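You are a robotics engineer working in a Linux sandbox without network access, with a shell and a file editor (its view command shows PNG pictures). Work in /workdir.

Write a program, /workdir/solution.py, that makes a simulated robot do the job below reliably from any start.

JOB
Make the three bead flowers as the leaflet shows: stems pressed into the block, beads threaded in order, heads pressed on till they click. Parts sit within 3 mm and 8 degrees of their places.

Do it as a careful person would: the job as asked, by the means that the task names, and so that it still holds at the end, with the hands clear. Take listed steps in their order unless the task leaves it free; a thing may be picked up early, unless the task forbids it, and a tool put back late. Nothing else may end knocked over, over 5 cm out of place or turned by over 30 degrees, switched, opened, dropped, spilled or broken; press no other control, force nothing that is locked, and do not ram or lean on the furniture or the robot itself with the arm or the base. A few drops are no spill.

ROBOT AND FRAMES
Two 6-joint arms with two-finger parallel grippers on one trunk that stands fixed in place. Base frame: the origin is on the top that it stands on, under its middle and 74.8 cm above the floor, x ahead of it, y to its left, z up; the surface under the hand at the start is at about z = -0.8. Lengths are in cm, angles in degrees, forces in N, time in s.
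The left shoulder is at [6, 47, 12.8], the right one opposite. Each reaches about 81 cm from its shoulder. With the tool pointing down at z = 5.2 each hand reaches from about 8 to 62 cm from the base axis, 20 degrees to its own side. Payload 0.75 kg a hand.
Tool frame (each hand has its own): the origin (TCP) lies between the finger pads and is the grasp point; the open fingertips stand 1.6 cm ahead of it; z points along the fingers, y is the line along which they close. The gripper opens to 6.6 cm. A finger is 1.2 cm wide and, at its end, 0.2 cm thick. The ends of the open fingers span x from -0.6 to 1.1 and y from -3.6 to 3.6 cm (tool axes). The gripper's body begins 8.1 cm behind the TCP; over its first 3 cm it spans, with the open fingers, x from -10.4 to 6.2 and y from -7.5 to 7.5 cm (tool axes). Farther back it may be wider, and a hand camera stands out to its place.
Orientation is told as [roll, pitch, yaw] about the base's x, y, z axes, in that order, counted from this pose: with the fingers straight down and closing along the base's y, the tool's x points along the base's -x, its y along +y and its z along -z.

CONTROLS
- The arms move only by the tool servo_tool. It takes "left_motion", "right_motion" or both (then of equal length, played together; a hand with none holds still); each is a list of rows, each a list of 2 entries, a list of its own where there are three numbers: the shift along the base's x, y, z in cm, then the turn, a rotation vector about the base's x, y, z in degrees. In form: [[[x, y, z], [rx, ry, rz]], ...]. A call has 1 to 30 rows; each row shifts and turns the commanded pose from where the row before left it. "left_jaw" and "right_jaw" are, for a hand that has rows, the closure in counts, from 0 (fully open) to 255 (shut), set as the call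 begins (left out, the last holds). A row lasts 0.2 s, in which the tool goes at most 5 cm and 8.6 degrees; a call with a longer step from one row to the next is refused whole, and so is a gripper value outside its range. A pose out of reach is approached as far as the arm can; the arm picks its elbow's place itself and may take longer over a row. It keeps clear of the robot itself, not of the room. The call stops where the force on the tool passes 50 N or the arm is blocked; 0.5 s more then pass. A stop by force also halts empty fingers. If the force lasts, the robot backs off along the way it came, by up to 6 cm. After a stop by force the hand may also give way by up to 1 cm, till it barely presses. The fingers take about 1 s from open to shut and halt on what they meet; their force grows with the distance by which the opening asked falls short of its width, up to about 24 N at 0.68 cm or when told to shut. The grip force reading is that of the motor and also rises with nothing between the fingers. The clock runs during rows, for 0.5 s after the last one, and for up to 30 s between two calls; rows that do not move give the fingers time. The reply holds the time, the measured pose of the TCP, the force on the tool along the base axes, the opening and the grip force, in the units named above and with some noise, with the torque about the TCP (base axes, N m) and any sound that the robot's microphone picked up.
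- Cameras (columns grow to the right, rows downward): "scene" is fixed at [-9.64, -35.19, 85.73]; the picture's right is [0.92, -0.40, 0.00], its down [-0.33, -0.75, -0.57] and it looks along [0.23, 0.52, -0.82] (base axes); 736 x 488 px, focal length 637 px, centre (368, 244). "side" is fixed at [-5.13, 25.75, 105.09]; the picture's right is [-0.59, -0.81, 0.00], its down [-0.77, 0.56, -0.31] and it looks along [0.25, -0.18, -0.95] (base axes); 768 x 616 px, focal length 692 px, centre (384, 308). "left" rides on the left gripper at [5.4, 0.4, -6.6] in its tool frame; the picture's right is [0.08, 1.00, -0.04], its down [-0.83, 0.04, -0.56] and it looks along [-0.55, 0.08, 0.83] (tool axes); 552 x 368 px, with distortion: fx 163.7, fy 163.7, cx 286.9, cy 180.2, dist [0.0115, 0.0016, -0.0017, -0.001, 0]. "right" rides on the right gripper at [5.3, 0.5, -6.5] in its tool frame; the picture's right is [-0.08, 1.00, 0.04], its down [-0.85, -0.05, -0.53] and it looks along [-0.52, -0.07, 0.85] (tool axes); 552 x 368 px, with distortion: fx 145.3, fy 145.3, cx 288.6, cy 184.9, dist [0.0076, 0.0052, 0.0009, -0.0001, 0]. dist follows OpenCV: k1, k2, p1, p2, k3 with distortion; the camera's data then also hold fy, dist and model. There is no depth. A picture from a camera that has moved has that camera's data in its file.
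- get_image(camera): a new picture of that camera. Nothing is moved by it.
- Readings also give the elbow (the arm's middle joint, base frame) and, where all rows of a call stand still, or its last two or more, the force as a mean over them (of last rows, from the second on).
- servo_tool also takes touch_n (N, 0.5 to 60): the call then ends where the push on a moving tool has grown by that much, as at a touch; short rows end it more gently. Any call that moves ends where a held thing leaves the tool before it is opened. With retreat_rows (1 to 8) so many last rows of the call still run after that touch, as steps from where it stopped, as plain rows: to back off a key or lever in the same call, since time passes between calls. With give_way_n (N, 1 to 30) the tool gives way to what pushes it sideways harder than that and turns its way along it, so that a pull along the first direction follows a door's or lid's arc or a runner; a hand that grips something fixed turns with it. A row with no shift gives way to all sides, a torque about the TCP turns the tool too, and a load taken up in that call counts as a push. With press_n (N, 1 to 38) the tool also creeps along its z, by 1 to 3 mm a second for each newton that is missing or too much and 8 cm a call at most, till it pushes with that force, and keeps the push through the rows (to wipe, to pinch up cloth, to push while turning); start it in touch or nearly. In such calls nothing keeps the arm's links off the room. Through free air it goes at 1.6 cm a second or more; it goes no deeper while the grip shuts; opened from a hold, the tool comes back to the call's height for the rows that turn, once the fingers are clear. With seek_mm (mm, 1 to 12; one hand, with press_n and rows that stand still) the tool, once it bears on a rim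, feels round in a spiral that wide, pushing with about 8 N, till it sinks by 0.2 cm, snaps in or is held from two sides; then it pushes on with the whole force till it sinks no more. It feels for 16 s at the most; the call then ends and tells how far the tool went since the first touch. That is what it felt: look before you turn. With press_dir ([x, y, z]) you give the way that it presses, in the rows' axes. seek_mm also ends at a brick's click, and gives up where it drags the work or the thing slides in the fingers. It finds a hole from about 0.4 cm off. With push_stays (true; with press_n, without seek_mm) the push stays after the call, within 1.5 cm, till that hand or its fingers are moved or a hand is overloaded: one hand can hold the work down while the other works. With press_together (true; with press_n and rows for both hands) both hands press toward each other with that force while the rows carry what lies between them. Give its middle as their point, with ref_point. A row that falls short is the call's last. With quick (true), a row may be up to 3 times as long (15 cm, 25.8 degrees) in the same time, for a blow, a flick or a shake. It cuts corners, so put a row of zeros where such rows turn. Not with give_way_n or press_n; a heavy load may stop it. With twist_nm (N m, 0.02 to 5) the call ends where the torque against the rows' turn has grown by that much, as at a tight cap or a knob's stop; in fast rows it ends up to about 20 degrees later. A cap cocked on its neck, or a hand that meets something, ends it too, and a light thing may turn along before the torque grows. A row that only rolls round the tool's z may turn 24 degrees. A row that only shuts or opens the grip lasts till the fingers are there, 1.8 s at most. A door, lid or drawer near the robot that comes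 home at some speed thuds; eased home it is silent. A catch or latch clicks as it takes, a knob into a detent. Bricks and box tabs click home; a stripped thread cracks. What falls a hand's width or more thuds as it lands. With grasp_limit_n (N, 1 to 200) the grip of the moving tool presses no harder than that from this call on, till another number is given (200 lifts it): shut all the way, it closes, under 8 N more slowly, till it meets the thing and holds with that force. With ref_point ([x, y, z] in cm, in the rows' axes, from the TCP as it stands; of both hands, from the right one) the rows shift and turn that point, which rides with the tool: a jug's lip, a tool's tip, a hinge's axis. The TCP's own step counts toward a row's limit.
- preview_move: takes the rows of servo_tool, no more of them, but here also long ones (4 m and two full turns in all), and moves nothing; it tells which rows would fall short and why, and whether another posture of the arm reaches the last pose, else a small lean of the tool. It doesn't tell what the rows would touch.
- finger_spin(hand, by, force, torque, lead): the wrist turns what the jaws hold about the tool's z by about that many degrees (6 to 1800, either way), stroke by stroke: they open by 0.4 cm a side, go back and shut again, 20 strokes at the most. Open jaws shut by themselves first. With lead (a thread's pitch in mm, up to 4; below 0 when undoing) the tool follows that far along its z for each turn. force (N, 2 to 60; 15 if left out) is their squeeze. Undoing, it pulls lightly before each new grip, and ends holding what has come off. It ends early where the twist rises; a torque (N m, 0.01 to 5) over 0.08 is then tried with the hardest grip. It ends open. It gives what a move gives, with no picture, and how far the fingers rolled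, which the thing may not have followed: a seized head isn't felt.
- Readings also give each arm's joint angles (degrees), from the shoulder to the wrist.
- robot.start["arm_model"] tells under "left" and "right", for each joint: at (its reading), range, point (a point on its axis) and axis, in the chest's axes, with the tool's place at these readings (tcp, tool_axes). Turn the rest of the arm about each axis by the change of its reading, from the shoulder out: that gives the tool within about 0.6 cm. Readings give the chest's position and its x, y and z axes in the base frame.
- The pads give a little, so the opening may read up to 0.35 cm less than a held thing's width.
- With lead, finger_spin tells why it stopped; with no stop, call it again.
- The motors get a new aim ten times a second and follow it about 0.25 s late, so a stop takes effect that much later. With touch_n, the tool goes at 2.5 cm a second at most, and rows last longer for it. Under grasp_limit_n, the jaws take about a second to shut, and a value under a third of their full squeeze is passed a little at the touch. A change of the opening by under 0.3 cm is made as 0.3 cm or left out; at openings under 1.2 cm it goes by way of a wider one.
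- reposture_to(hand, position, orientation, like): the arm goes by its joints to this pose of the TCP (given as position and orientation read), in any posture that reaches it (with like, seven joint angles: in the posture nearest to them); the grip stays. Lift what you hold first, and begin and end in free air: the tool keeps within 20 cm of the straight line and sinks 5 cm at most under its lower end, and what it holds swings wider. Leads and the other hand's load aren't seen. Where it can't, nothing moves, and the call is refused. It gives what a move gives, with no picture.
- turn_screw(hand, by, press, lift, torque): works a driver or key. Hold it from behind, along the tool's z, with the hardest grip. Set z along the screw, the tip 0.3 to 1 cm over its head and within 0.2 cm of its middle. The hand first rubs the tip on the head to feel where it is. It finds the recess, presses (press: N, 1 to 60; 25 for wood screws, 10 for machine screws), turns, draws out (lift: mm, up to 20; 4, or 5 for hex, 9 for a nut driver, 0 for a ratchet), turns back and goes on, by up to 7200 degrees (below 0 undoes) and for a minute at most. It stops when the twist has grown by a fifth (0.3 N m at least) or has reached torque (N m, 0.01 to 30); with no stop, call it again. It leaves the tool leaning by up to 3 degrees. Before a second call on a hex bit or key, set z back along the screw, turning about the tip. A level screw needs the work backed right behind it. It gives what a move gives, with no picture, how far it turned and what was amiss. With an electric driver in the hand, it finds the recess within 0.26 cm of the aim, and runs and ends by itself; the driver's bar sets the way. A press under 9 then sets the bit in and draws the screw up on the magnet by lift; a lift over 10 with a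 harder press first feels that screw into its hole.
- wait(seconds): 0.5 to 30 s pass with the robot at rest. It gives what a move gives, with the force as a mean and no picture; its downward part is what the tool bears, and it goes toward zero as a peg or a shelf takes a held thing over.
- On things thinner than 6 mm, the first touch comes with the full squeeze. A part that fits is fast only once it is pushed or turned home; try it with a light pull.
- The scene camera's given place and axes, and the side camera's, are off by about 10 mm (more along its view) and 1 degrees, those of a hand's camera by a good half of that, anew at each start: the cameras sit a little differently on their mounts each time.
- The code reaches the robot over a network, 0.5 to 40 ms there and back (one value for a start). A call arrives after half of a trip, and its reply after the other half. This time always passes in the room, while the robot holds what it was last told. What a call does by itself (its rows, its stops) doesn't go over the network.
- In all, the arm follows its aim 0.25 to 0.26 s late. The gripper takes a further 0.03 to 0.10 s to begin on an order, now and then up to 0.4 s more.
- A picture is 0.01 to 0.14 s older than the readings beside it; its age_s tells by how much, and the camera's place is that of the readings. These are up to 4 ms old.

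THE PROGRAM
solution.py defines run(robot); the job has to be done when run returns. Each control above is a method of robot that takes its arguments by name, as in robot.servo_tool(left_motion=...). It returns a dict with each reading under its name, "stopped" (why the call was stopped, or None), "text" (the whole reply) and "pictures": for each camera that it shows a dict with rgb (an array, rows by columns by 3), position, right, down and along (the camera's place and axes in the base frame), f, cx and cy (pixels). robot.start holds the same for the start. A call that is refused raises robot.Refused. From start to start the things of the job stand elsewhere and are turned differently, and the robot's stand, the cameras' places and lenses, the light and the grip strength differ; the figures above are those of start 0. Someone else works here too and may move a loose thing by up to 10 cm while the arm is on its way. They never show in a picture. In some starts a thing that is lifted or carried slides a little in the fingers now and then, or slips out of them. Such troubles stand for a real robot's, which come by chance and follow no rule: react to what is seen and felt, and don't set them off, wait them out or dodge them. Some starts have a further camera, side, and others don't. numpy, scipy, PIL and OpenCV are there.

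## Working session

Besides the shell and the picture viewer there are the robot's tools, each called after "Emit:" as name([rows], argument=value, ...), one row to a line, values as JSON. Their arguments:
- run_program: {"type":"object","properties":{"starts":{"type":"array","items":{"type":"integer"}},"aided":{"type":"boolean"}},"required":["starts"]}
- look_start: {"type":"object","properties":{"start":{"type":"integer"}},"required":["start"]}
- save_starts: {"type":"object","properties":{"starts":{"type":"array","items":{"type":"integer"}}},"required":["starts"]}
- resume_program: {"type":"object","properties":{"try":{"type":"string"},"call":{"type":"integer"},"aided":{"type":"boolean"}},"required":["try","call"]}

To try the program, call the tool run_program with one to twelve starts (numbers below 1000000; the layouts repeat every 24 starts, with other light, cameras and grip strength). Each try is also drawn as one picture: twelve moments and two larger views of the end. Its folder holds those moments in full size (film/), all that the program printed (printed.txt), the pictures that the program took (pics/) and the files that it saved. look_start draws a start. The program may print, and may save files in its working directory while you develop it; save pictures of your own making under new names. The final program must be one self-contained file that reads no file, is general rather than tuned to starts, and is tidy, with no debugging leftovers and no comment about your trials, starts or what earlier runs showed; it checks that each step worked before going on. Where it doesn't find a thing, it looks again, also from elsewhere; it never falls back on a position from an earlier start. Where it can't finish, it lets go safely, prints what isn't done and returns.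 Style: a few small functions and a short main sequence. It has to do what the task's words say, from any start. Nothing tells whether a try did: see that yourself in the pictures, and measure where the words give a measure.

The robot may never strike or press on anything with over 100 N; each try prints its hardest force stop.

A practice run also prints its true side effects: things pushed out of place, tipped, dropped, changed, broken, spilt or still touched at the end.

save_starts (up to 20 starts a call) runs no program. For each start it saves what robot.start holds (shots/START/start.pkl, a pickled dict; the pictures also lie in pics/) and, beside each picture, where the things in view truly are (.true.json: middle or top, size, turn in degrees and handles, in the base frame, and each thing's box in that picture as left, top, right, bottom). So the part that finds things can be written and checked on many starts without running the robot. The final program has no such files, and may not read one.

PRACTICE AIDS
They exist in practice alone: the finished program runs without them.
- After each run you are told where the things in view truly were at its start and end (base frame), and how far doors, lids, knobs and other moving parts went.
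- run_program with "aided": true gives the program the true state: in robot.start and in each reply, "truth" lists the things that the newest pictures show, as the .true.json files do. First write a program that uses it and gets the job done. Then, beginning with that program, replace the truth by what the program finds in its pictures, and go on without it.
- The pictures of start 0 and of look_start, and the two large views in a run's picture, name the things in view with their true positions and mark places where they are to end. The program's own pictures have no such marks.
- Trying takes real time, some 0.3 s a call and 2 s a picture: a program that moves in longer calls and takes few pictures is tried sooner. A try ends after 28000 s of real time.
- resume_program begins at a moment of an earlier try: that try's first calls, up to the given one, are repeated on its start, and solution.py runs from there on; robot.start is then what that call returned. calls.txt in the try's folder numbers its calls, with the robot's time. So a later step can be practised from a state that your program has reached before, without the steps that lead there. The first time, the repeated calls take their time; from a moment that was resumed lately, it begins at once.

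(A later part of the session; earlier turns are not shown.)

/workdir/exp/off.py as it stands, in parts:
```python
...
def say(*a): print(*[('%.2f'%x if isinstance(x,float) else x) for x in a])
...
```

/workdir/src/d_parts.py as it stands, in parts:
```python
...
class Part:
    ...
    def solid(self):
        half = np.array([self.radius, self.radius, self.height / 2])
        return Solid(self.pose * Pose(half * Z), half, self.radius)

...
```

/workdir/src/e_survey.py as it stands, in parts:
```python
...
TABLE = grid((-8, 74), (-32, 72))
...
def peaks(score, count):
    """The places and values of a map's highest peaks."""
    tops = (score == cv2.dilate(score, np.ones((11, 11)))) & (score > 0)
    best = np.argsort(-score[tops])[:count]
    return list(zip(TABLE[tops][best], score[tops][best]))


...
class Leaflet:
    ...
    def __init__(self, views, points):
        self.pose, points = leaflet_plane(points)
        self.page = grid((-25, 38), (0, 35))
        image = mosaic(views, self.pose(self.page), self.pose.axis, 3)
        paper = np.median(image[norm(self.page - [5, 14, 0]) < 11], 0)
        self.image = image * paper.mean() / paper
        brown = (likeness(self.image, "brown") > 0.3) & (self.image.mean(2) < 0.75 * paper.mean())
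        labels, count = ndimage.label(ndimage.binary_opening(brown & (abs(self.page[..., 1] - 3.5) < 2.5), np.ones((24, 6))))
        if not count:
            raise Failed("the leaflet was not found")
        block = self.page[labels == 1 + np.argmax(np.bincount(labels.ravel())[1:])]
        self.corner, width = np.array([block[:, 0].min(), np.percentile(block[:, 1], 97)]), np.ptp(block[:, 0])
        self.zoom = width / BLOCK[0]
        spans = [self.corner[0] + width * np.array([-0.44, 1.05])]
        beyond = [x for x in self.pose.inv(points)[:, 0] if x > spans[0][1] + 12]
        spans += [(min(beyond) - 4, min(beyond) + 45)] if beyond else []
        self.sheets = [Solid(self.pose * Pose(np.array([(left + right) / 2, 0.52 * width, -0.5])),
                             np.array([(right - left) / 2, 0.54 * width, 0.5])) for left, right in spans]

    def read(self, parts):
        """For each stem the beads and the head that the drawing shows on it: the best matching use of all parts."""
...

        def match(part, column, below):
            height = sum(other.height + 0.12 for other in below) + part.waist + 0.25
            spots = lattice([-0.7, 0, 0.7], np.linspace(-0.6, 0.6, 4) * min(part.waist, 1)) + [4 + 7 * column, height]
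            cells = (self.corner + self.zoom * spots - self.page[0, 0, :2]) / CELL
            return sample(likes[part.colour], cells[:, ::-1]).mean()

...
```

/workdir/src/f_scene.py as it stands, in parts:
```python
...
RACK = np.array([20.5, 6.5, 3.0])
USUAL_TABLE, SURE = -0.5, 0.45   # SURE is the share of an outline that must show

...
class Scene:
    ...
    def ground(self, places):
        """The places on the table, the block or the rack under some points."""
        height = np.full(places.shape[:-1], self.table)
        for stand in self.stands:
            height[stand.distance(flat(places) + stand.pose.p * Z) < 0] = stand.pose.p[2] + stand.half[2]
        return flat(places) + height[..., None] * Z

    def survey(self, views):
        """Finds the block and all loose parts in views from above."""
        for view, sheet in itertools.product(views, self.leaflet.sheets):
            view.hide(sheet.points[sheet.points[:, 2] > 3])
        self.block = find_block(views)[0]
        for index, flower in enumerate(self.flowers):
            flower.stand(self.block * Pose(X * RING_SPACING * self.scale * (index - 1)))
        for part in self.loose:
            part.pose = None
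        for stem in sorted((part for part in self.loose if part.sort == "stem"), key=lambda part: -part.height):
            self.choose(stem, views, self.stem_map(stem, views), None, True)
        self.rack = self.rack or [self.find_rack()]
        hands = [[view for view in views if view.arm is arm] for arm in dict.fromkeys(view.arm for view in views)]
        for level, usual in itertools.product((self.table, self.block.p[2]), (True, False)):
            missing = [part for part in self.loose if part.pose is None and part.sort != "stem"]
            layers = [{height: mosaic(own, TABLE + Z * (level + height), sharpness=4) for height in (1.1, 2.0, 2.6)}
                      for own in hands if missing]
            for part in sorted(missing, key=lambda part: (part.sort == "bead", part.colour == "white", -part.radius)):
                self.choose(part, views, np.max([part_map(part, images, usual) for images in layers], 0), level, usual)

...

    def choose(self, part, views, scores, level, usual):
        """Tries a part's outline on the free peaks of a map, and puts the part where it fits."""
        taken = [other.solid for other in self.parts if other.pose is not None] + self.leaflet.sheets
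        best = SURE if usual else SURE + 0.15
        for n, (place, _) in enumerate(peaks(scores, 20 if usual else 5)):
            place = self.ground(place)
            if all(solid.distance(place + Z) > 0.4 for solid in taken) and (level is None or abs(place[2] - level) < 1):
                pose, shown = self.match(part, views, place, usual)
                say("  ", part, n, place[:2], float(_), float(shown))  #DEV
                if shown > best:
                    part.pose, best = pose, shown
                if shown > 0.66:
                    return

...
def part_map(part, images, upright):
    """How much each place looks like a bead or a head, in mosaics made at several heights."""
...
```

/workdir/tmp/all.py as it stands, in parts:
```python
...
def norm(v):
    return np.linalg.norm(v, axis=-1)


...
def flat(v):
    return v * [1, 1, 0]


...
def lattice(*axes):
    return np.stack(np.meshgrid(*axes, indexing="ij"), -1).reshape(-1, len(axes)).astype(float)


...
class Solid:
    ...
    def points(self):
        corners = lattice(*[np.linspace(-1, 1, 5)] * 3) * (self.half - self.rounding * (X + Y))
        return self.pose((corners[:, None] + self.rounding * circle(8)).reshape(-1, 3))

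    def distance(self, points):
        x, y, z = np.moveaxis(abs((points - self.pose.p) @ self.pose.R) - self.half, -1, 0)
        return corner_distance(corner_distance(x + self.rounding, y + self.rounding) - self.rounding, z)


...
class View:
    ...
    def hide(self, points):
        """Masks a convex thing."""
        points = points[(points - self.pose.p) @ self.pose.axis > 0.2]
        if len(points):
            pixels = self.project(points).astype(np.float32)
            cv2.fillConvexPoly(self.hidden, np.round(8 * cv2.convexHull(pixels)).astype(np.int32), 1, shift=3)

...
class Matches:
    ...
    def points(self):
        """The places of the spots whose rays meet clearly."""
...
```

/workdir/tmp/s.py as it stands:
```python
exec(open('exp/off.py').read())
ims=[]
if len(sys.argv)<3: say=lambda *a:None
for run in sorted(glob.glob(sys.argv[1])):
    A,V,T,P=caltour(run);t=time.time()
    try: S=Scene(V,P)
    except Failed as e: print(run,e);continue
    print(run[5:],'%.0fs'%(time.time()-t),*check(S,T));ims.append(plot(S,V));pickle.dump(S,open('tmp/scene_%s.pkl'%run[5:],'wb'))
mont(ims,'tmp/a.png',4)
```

View /workdir/tmp/a.png

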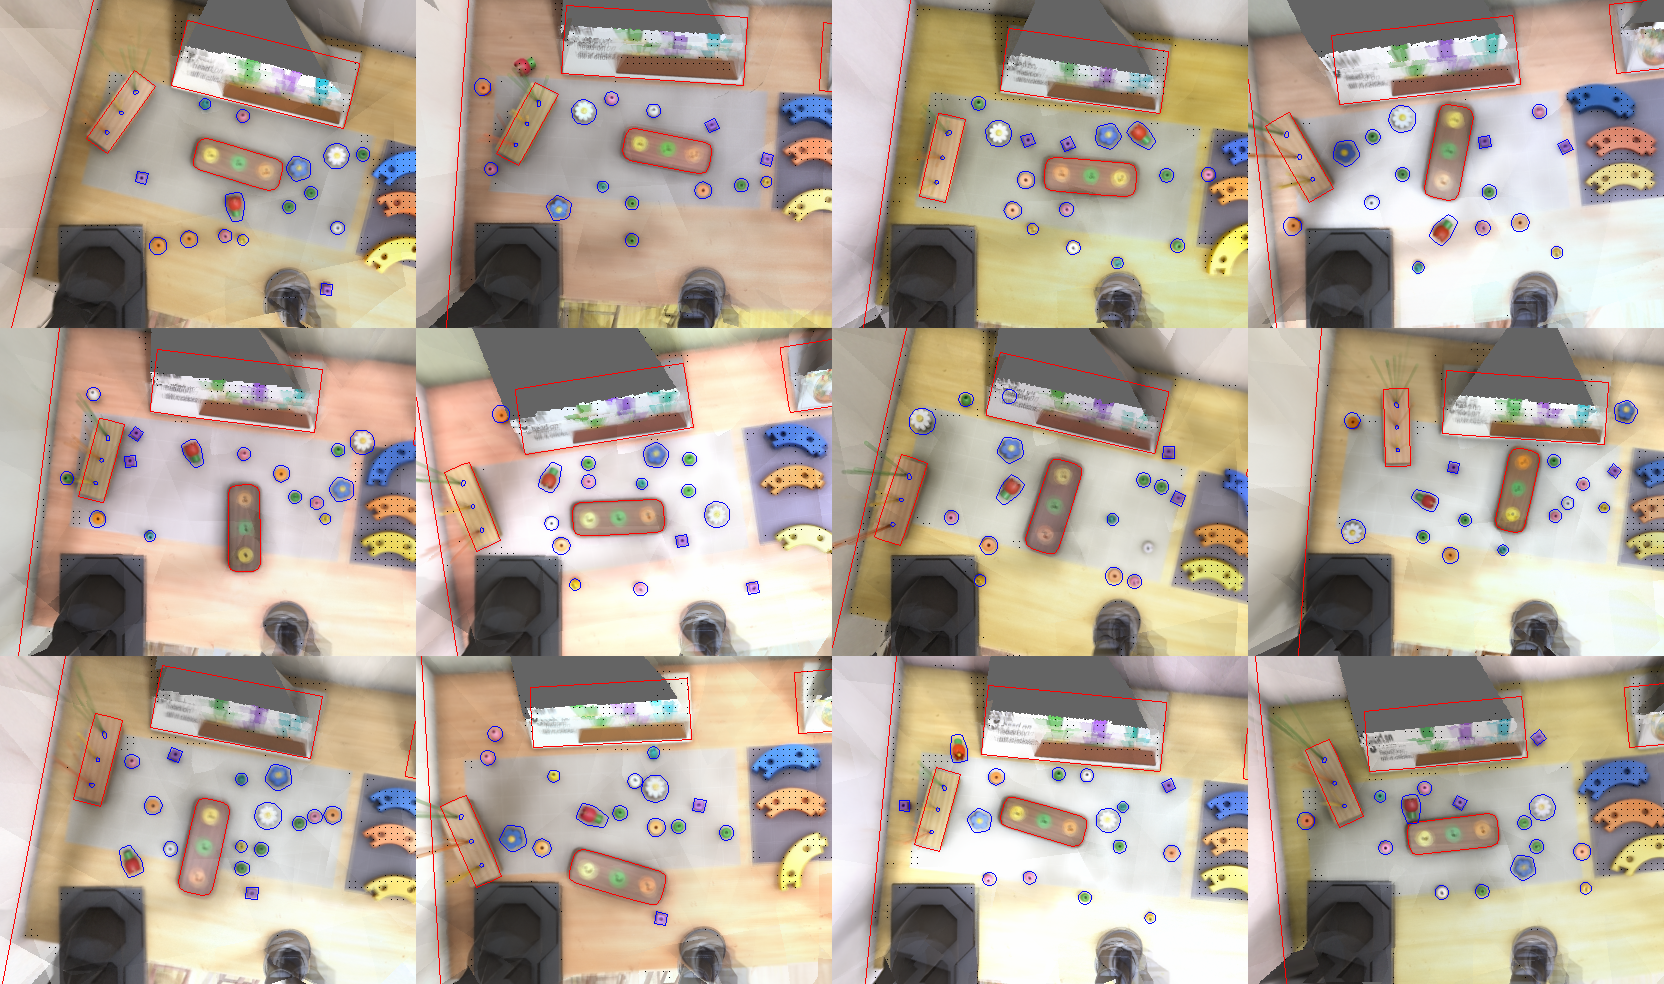

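```bash
cd /workdir && python3 - <<'E'
s=open('/workdir/src/e_survey.py').read()
s=s.replace('''0.52 * width, -0.5])),
                             np.array([(right - left) / 2, 0.54 * width, 0.5]))''','''0.52 * width, -8])),
                             np.array([(right - left) / 2, 0.54 * width, 8]))''')
open('/workdir/src/e_survey.py','w').write(s)
s=open('/workdir/src/f_scene.py').read()
s=s.replace("view.hide(sheet.points[sheet.points[:, 2] > 3])","view.hide(sheet.pose(lattice(np.linspace(-1, 1, 9), np.linspace(-0.7, 1, 9), [1]) * sheet.half))")
a=s.index('    def choose(');b=s.index('    def match(')
s=s[:a]+'''    def choose(self, part, views, scores, level, usual):
        """Tries a part's outline on the highest free peaks of a map, and puts the part where both agree best."""
        taken = [other.solid for other in self.parts if other.pose is not None] + self.leaflet.sheets
        places = [(self.ground(place), score) for place, score in peaks(scores, 30)]
        places = [(place, score) for place, score in places
                  if all(solid.distance(place + Z) > 0.4 for solid in taken) and (level is None or abs(place[2] - level) < 1)]
        found = [(*self.match(part, views, place, usual), score) for place, score in places[:5] if score > 0.45 * places[0][1]]
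        pose, shown, score = max(found, key=lambda item: item[1] ** 2 * item[2], default=(None, 0, 0))
        if len(found) > 1 or shown < 0.6 or score < 0.5: say("  ", part, np.array([(*f[0].p[:2], *f[1:]) for f in found]).round(2).tolist())  #DEV
        if shown > (SURE if usual else SURE + 0.2) and score > 0.15:
            part.pose = pose

'''+s[b:]
s=s.replace("-0.5, 0.45 ","-0.5, 0.4 ")
s=s.replace('''        for level, usual in''','''        closeness = [np.clip(1.8 - np.min([norm(flat(TABLE - view.pose.p)) for view in own], 0) / 35, 0, 1) for own in hands]
        for level, usual in''').replace("np.max([part_map(part, images, usual) for images in layers], 0), level","scores, level").replace('''                self.choose(part, views, scores''','''                scores = np.max([part_map(part, images, usual) * close for images, close in zip(layers, closeness)], 0)
                self.choose(part, views, scores''')
open('/workdir/src/f_scene.py','w').write(s)
E
export OMP_NUM_THREADS=1 OPENBLAS_NUM_THREADS=1; python3 tmp/s.py 'runs/022*' v | grep -v wall | cut -c1-170
```

```text
   green stem [[50.8, 38.05, 0.78, 0.67], [24.74, -5.77, 0.18, 0.34]]
   orange stem [[40.84, 45.16, 0.88, 0.71], [11.64, -16.94, 0.11, 0.32]]
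   orange bead [[12.4, 32.37, 0.88, 0.76], [14.01, 24.6, 0.89, 0.69], [7.26, -22.18, 0.3, 0.49], [9.36, -23.96, 0.2, 0.47], [14.06, 22.79, 0.21, 0.42]]
   orange bead [[14.01, 24.6, 0.89, 0.69], [7.26, -22.18, 0.3, 0.49], [9.36, -23.96, 0.2, 0.47], [14.06, 22.79, 0.21, 0.42], [11.56, -31.49, 0.15, 0.37]]
   purple bead [[1.43, -9.79, 0.54, 1.25], [29.43, 36.43, 0.86, 0.97]]
   purple bead [[1.43, -9.79, 0.54, 1.25]]
   green bead [[35.31, -18.91, 0.83, 1.28], [22.13, -0.35, 0.88, 1.26], [25.62, -5.86, 0.9, 1.21]]
   pink bead [[14.86, 15.59, 0.85, 1.31], [44.85, 11.16, 0.85, 1.28]]
   green bead [[35.31, -18.91, 0.83, 1.28], [22.13, -0.35, 0.88, 1.26]]
   yellow bead [[13.88, 11.17, 0.81, 1.02], [10.5, -23.74, 0.27, 0.53], [12.69, 29.99, 0.11, 0.47]]
   white bead [[16.87, -12.5, 0.63, 0.85], [34.15, -9.83, 0.25, 0.41]]
022_start72 10s shift [0.48 0.04 0.07] table 0.15 scale 0.999 [] missing []
   green stem [[48.12, 41.21, 0.74, 0.63], [34.53, 9.86, 0.07, 0.34], [27.18, -8.71, 0.18, 0.29]]
   orange stem [[37.69, 46.92, 0.85, 0.8], [42.91, 44.06, 0.6, 0.4]]
   blue head [[21.76, 36.07, 0.81, 0.46]]
   red head [[58.65, 42.59, 0.77, 0.65], [31.61, -19.77, 0.1, 0.34]]
   white head [[45.85, 29.88, 0.85, 0.42], [28.34, -15.89, 0.43, 0.31]]
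   orange bead [[26.31, 0.1, 0.76, 0.85], [52.12, 55.23, 0.91, 0.78], [28.56, -14.94, 0.29, 0.41]]
   orange bead [[26.31, 0.1, 0.76, 0.85], [28.56, -14.94, 0.29, 0.41]]
   purple bead [[42.47, -2.1, 0.86, 1.29], [34.01, -15.92, 0.82, 1.19]]
   green bead [[27.55, -9.48, 0.78, 1.26], [13.8, 17.89, 0.89, 1.16], [23.06, 17.83, 0.92, 1.14]]
   pink bead [[31.62, 53.08, 0.9, 1.41], [49.21, 23.0, 0.86, 1.16]]
   green bead [[27.55, -9.48, 0.78, 1.26], [13.8, 17.89, 0.89, 1.16]]
022_start73 11s shift [0.52 0.07 0.14] table 0.10 scale 1.003 [] missing []
   orange stem [[34.37, 44.22, 0.86, 0.69], [41.56, -4.58, 0.2, 0.41], [43.67, -0.75, 0.09, 0.39], [39.63, -3.86, 0.14, 0.38], [43.35, 8.65, 0.08, 0.33]]
   white head [[40.47, 30.22, 0.92, 0.5]]
   orange bead [[28.86, 23.37, 0.88, 0.84], [21.27, 26.72, 0.9, 0.67]]
   orange bead [[21.27, 26.72, 0.9, 0.67], [24.73, -25.77, 0.31, 0.36], [14.25, -32.03, 0.23, 0.36], [26.45, -28.62, 0.24, 0.33]]
   purple bead [[37.81, 12.94, 0.89, 1.27], [38.79, 22.83, 0.9, 1.11]]
   green bead [[30.07, -11.83, 0.91, 1.22], [12.39, -14.53, 0.79, 1.15], [48.09, 35.21, 0.91, 1.14]]
   pink bead [[30.19, -22.24, 0.87, 1.4], [21.55, 13.24, 0.89, 1.28]]
   green bead [[12.39, -14.53, 0.79, 1.15], [48.09, 35.21, 0.91, 1.14]]
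   yellow bead [[16.61, 21.68, 0.82, 0.82], [9.75, -25.5, 0.29, 0.52], [14.77, -30.95, 0.33, 0.45]]
022_start74 10s shift [-0.09 -0.13 -0.29] table -0.21 scale 1.003 [] missing []
   green stem [[40.07, 62.23, 0.69, 0.61], [34.37, 22.52, 0.14, 0.37], [40.78, 64.82, 0.72, 0.33]]
   yellow stem [[29.01, 55.69, 0.79, 1.0], [35.91, 47.01, 0.17, 0.45]]
   red head [[18.22, 21.5, 0.8, 0.53], [39.21, -25.72, 0.19, 0.26], [38.21, -12.77, 0.13, 0.26]]
   white head [[44.13, 33.27, 0.84, 0.65], [11.2, -4.24, 0.15, 0.58]]
   orange bead [[17.28, 60.79, 0.92, 1.02], [18.19, 3.84, 0.9, 0.67]]
   orange bead [[18.19, 3.84, 0.9, 0.67], [11.02, -4.69, 0.31, 0.35], [38.96, -18.97, 0.11, 0.31]]
   purple bead [[38.41, 12.69, 0.92, 1.33], [37.15, -7.46, 0.9, 1.31]]
   green bead [[25.87, 11.57, 0.89, 1.31], [39.66, 40.66, 0.92, 1.22], [30.3, 33.2, 0.89, 1.14]]
   pink bead [[46.02, -0.95, 0.87, 1.39], [16.88, 13.16, 0.81, 1.22]]
   green bead [[25.87, 11.57, 0.89, 1.31], [30.3, 33.2, 0.89, 1.14]]
   white bead [[23.31, 40.9, 0.59, 0.9]]
022_start75 12s shift [-0.52  0.19 -0.07] table -0.07 scale 1.003 [] missing []
   yellow stem [[35.07, 47.94, 0.78, 0.84], [27.12, 46.48, 0.24, 0.48], [16.99, 11.34, 0.15, 0.47]]
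   white head [[26.43, -9.44, 0.33, 0.71], [45.26, -18.7, 0.8, 0.62], [25.9, 47.41, 0.31, 0.34]]
   orange bead [[26.09, 47.48, 0.89, 1.2], [37.44, 1.45, 0.9, 1.17]]
   purple bead [[47.39, 37.77, 0.9, 1.34], [40.55, 39.32, 0.88, 1.32]]
   green bead [[43.4, -12.7, 0.87, 1.38], [36.29, 55.13, 0.87, 1.31], [31.63, -1.88, 0.86, 1.28]]
   pink bead [[30.06, -7.31, 0.81, 1.22], [42.33, 10.84, 0.9, 1.16]]
   green bead [[36.29, 55.13, 0.87, 1.31], [31.63, -1.88, 0.86, 1.28]]
022_start76 11s shift [-0.27 -0.37 -0.09] table -0.15 scale 1.000 [('yellow bead', array([-0.49,  0.32,  0.  ]))] missing []
   green stem [[34.93, 60.08, 0.69, 0.55], [26.51, 22.92, 0.09, 0.28], [37.29, 37.11, 0.2, 0.26], [35.22, 63.98, 0.33, 0.25]]
   orange stem [[23.43, 55.39, 0.82, 0.76], [35.05, 37.38, 0.18, 0.38], [34.02, 38.54, 0.37, 0.37], [33.93, -22.21, 0.23, 0.36], [-2.34, 57.49, 0.33, 0.35]]
   blue head [[41.98, 11.88, 0.86, 0.44]]
   white head [[27.24, -3.42, 0.69, 0.51], [21.42, -29.24, 0.34, 0.42]]
   orange bead [[52.3, 50.65, 0.83, 1.04], [19.41, 35.53, 0.92, 0.6]]
   orange bead [[19.41, 35.53, 0.92, 0.6], [37.76, -25.6, 0.19, 0.35], [35.36, -19.48, 0.28, 0.34], [33.87, -17.76, 0.33, 0.32], [33.95, -28.66, 0.25, 0.3]]
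   purple bead [[20.65, 5.33, 0.86, 1.15], [8.92, -12.4, 0.62, 1.02]]
   green bead [[41.11, 3.53, 0.88, 1.4], [33.14, 3.75, 0.86, 1.38], [40.07, 28.8, 0.89, 1.36]]
   pink bead [[35.42, 28.73, 0.87, 1.13], [8.61, 15.75, 0.83, 1.04]]
   green bead [[41.11, 3.53, 0.88, 1.4], [33.14, 3.75, 0.86, 1.38]]
   white bead [[25.08, 37.94, 0.76, 0.96], [3.0, 0.61, 0.16, 0.52]]
022_start77 11s shift [-0.58  0.   -0.01] table 0.02 scale 0.997 [] missing []
   green stem [[36.98, 52.62, 0.72, 0.67], [37.21, 54.63, 0.44, 0.32]]
   orange stem [[24.79, 56.68, 0.81, 0.74], [32.59, 27.32, 0.24, 0.35], [42.35, -0.87, 0.11, 0.34]]
   blue head [[43.41, 27.2, 0.87, 0.5]]
   white head [[50.49, 49.33, 0.87, 0.64], [13.92, -14.88, 0.08, 0.38], [11.37, -15.74, 0.09, 0.29]]
   orange bead [[19.49, 32.69, 0.92, 0.75], [11.79, 1.35, 0.88, 0.62], [20.68, -20.74, 0.26, 0.42], [12.0, 35.66, 0.29, 0.36], [23.08, -25.1, 0.1, 0.35]]
   orange bead [[11.79, 1.35, 0.88, 0.62], [20.68, -20.74, 0.26, 0.42], [12.0, 35.66, 0.29, 0.36], [23.08, -25.1, 0.1, 0.35]]
   purple bead [[31.27, -14.68, 0.82, 1.33], [42.75, -12.26, 0.66, 1.29]]
   green bead [[56.06, 38.38, 0.87, 1.32], [35.88, -6.03, 0.77, 1.32], [34.14, -10.52, 0.76, 1.3]]
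   pink bead [[26.57, 42.02, 0.92, 1.42], [10.45, -3.78, 0.82, 1.35]]
   green bead [[35.88, -6.03, 0.77, 1.32], [34.14, -10.52, 0.76, 1.3]]
   yellow bead [[10.78, 34.86, 0.86, 1.0], [9.41, -27.47, 0.32, 0.46]]
   white bead [[19.2, -7.29, 0.46, 0.87]]
022_start78 12s shift [-0.11  0.18 -0.18] table -0.13 scale 1.001 [] missing []
   green stem [[54.64, 34.79, 0.73, 0.7], [32.59, 6.21, 0.09, 0.33]]
   blue head [[52.82, -22.49, 0.91, 0.45]]
   white head [[29.15, -16.93, 0.34, 0.63], [22.99, 45.5, 0.82, 0.62], [19.77, -20.84, 0.1, 0.37]]
   orange bead [[16.99, 21.24, 0.92, 0.97], [50.68, 45.85, 0.92, 0.95]]
   purple bead [[38.96, 20.49, 0.92, 1.4], [38.11, -19.76, 0.89, 1.33]]
   green bead [[21.62, 28.07, 0.91, 1.41], [40.61, -4.61, 0.91, 1.37], [25.81, 17.57, 0.92, 1.36]]
   pink bead [[26.86, -4.99, 0.9, 1.36], [34.8, -11.95, 0.87, 1.36]]
   green bead [[40.61, -4.61, 0.91, 1.37], [25.81, 17.57, 0.92, 1.36]]
   white bead [[30.05, -8.03, 0.6, 0.83]]
022_start79 11s shift [-0.19 -0.16 -0.12] table -0.06 scale 0.998 [] missing []
   green stem [[54.27, 45.74, 0.65, 0.35], [24.68, 39.34, 0.2, 0.35], [19.88, 11.63, 0.15, 0.34], [24.64, 21.52, 0.11, 0.24], [32.04, -2.17, 0.1, 0.21]]
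   orange stem [[41.63, 48.97, 0.86, 0.55], [48.01, 47.47, 0.68, 0.26], [23.97, 38.28, 0.22, 0.26]]
   yellow stem [[47.95, 47.39, 0.76, 0.59], [53.9, 45.65, 0.27, 0.3]]
   white head [[33.9, 4.8, 0.77, 0.59], [26.5, 11.54, 0.31, 0.51], [16.53, -17.72, 0.08, 0.27]]
   orange bead [[36.47, 33.61, 0.92, 0.83], [34.1, -11.34, 0.92, 0.83], [26.51, 12.74, 0.18, 0.42], [15.66, -31.87, 0.22, 0.38]]
   orange bead [[36.47, 33.61, 0.92, 0.83], [26.51, 12.74, 0.18, 0.42], [15.66, -31.87, 0.22, 0.38]]
   purple bead [[49.11, 28.08, 0.89, 1.22], [14.55, 8.88, 0.73, 1.14]]
   green bead [[25.55, 6.53, 0.84, 1.03], [20.74, 11.37, 0.83, 1.01], [32.04, -2.95, 0.88, 0.97]]
   pink bead [[47.5, 38.87, 0.9, 1.27], [33.7, -6.83, 0.92, 1.26]]
   green bead [[25.55, 6.53, 0.84, 1.03], [20.74, 11.37, 0.83, 1.01]]
022_start80 12s shift [-0.7   0.36 -0.21] table -0.21 scale 1.001 [('pink bead', array([-0.5 ,  0.31, -0.23])), ('yellow stem', array([-0.46,  0.41, -0.01])), ('green ste
   green stem [[33.5, 60.65, 0.72, 0.67], [33.55, 61.77, 0.52, 0.41], [33.65, 65.91, 0.41, 0.4]]
   red head [[32.9, 25.68, 0.85, 0.72], [53.35, 47.77, 0.11, 0.32]]
   white head [[43.32, 37.34, 0.37, 0.57], [40.69, 12.05, 0.86, 0.39]]
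   orange bead [[25.87, 40.37, 0.92, 0.8], [31.05, 11.83, 0.92, 0.75], [30.71, 10.55, 0.08, 0.4], [35.28, -16.83, 0.24, 0.4], [37.11, -19.01, 0.23, 0.39]]
   orange bead [[31.05, 11.83, 0.92, 0.75], [30.71, 10.55, 0.08, 0.4], [35.28, -16.83, 0.24, 0.4], [37.11, -19.01, 0.23, 0.39], [34.47, -29.55, 0.34, 0.36]]
   purple bead [[36.52, 1.09, 0.86, 1.24], [8.18, 10.64, 0.7, 1.13]]
   green bead [[31.25, 6.21, 0.91, 1.39], [29.66, -5.74, 0.9, 1.31], [34.62, 20.86, 0.92, 1.31]]
   pink bead [[48.43, 53.9, 0.84, 1.15], [54.41, 52.09, 0.74, 1.09]]
   green bead [[29.66, -5.74, 0.9, 1.31], [34.62, 20.86, 0.92, 1.31]]
   white bead [[42.58, 17.11, 0.85, 0.88], [41.1, 15.06, 0.22, 0.4]]
022_start81 11s shift [-0.03 -0.07  0.01] table 0.10 scale 0.999 [] missing []
   green stem [[41.08, 43.92, 0.77, 0.7], [31.52, 17.62, 0.09, 0.32]]
   yellow stem [[35.45, 45.39, 0.8, 0.58], [34.33, 25.47, 0.33, 0.42], [47.91, 39.71, 0.21, 0.38], [32.97, 35.1, 0.32, 0.32], [32.43, 18.92, 0.11, 0.31]]
   blue head [[32.63, 34.87, 0.88, 0.37]]
   red head [[52.72, 40.43, 0.68, 0.24]]
   white head [[8.92, -6.57, 0.27, 0.75], [32.76, 2.83, 0.59, 0.45], [18.34, -19.1, 0.12, 0.39]]
   orange bead [[43.65, 30.79, 0.92, 1.05], [24.57, -13.1, 0.8, 0.74], [42.94, 29.21, 0.13, 0.49]]
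   orange bead [[24.57, -13.1, 0.8, 0.74], [42.94, 29.21, 0.13, 0.49], [8.16, -7.12, 0.31, 0.43], [27.92, -26.84, 0.23, 0.4], [24.5, -11.39, 0.16, 0.36]]
   purple bead [[41.44, -12.3, 0.79, 1.36], [36.45, 53.75, 0.73, 1.22]]
   green bead [[44.31, 15.22, 0.9, 1.33], [26.25, -0.02, 0.78, 1.32], [13.46, 8.58, 0.88, 1.14]]
   pink bead [[18.46, 22.47, 0.87, 1.26], [18.08, 32.5, 0.62, 1.1]]
   green bead [[26.25, -0.02, 0.78, 1.32], [13.46, 8.58, 0.88, 1.14]]
   white bead [[44.01, 8.14, 0.77, 0.9], [-8.18, 12.47, 0.25, 0.61], [-7.95, 14.7, 0.05, 0.56]]
022_start82 12s shift [-0.52 -0.25 -0.18] table -0.10 scale 1.001 [] missing []
   blue head [[20.97, 3.0, 0.84, 0.44]]
   white head [[35.93, -1.66, 0.85, 0.43], [21.52, -18.22, 0.14, 0.2]]
   orange bead [[32.69, 57.42, 0.87, 0.89], [24.96, -11.68, 0.88, 0.44], [16.18, -11.9, 0.29, 0.41]]
   orange bead [[24.96, -11.68, 0.88, 0.44], [16.18, -11.9, 0.29, 0.41], [15.98, -13.31, 0.2, 0.36], [34.46, -20.37, 0.27, 0.35], [20.59, -23.27, 0.17, 0.34]]
   purple bead [[53.36, -0.79, 0.76, 1.24], [37.2, 18.91, 0.86, 1.19]]
   green bead [[32.17, 2.78, 0.88, 1.15], [26.21, -0.3, 0.89, 1.15], [15.01, 13.33, 0.89, 1.03]]
   pink bead [[40.82, 27.73, 0.9, 1.41], [25.93, 37.48, 0.88, 1.32]]
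   green bead [[32.17, 2.78, 0.88, 1.15], [15.01, 13.33, 0.89, 1.03]]
022_start83 11s shift [ 0.15 -0.22 -0.33] table -0.21 scale 0.999 [] missing []
```

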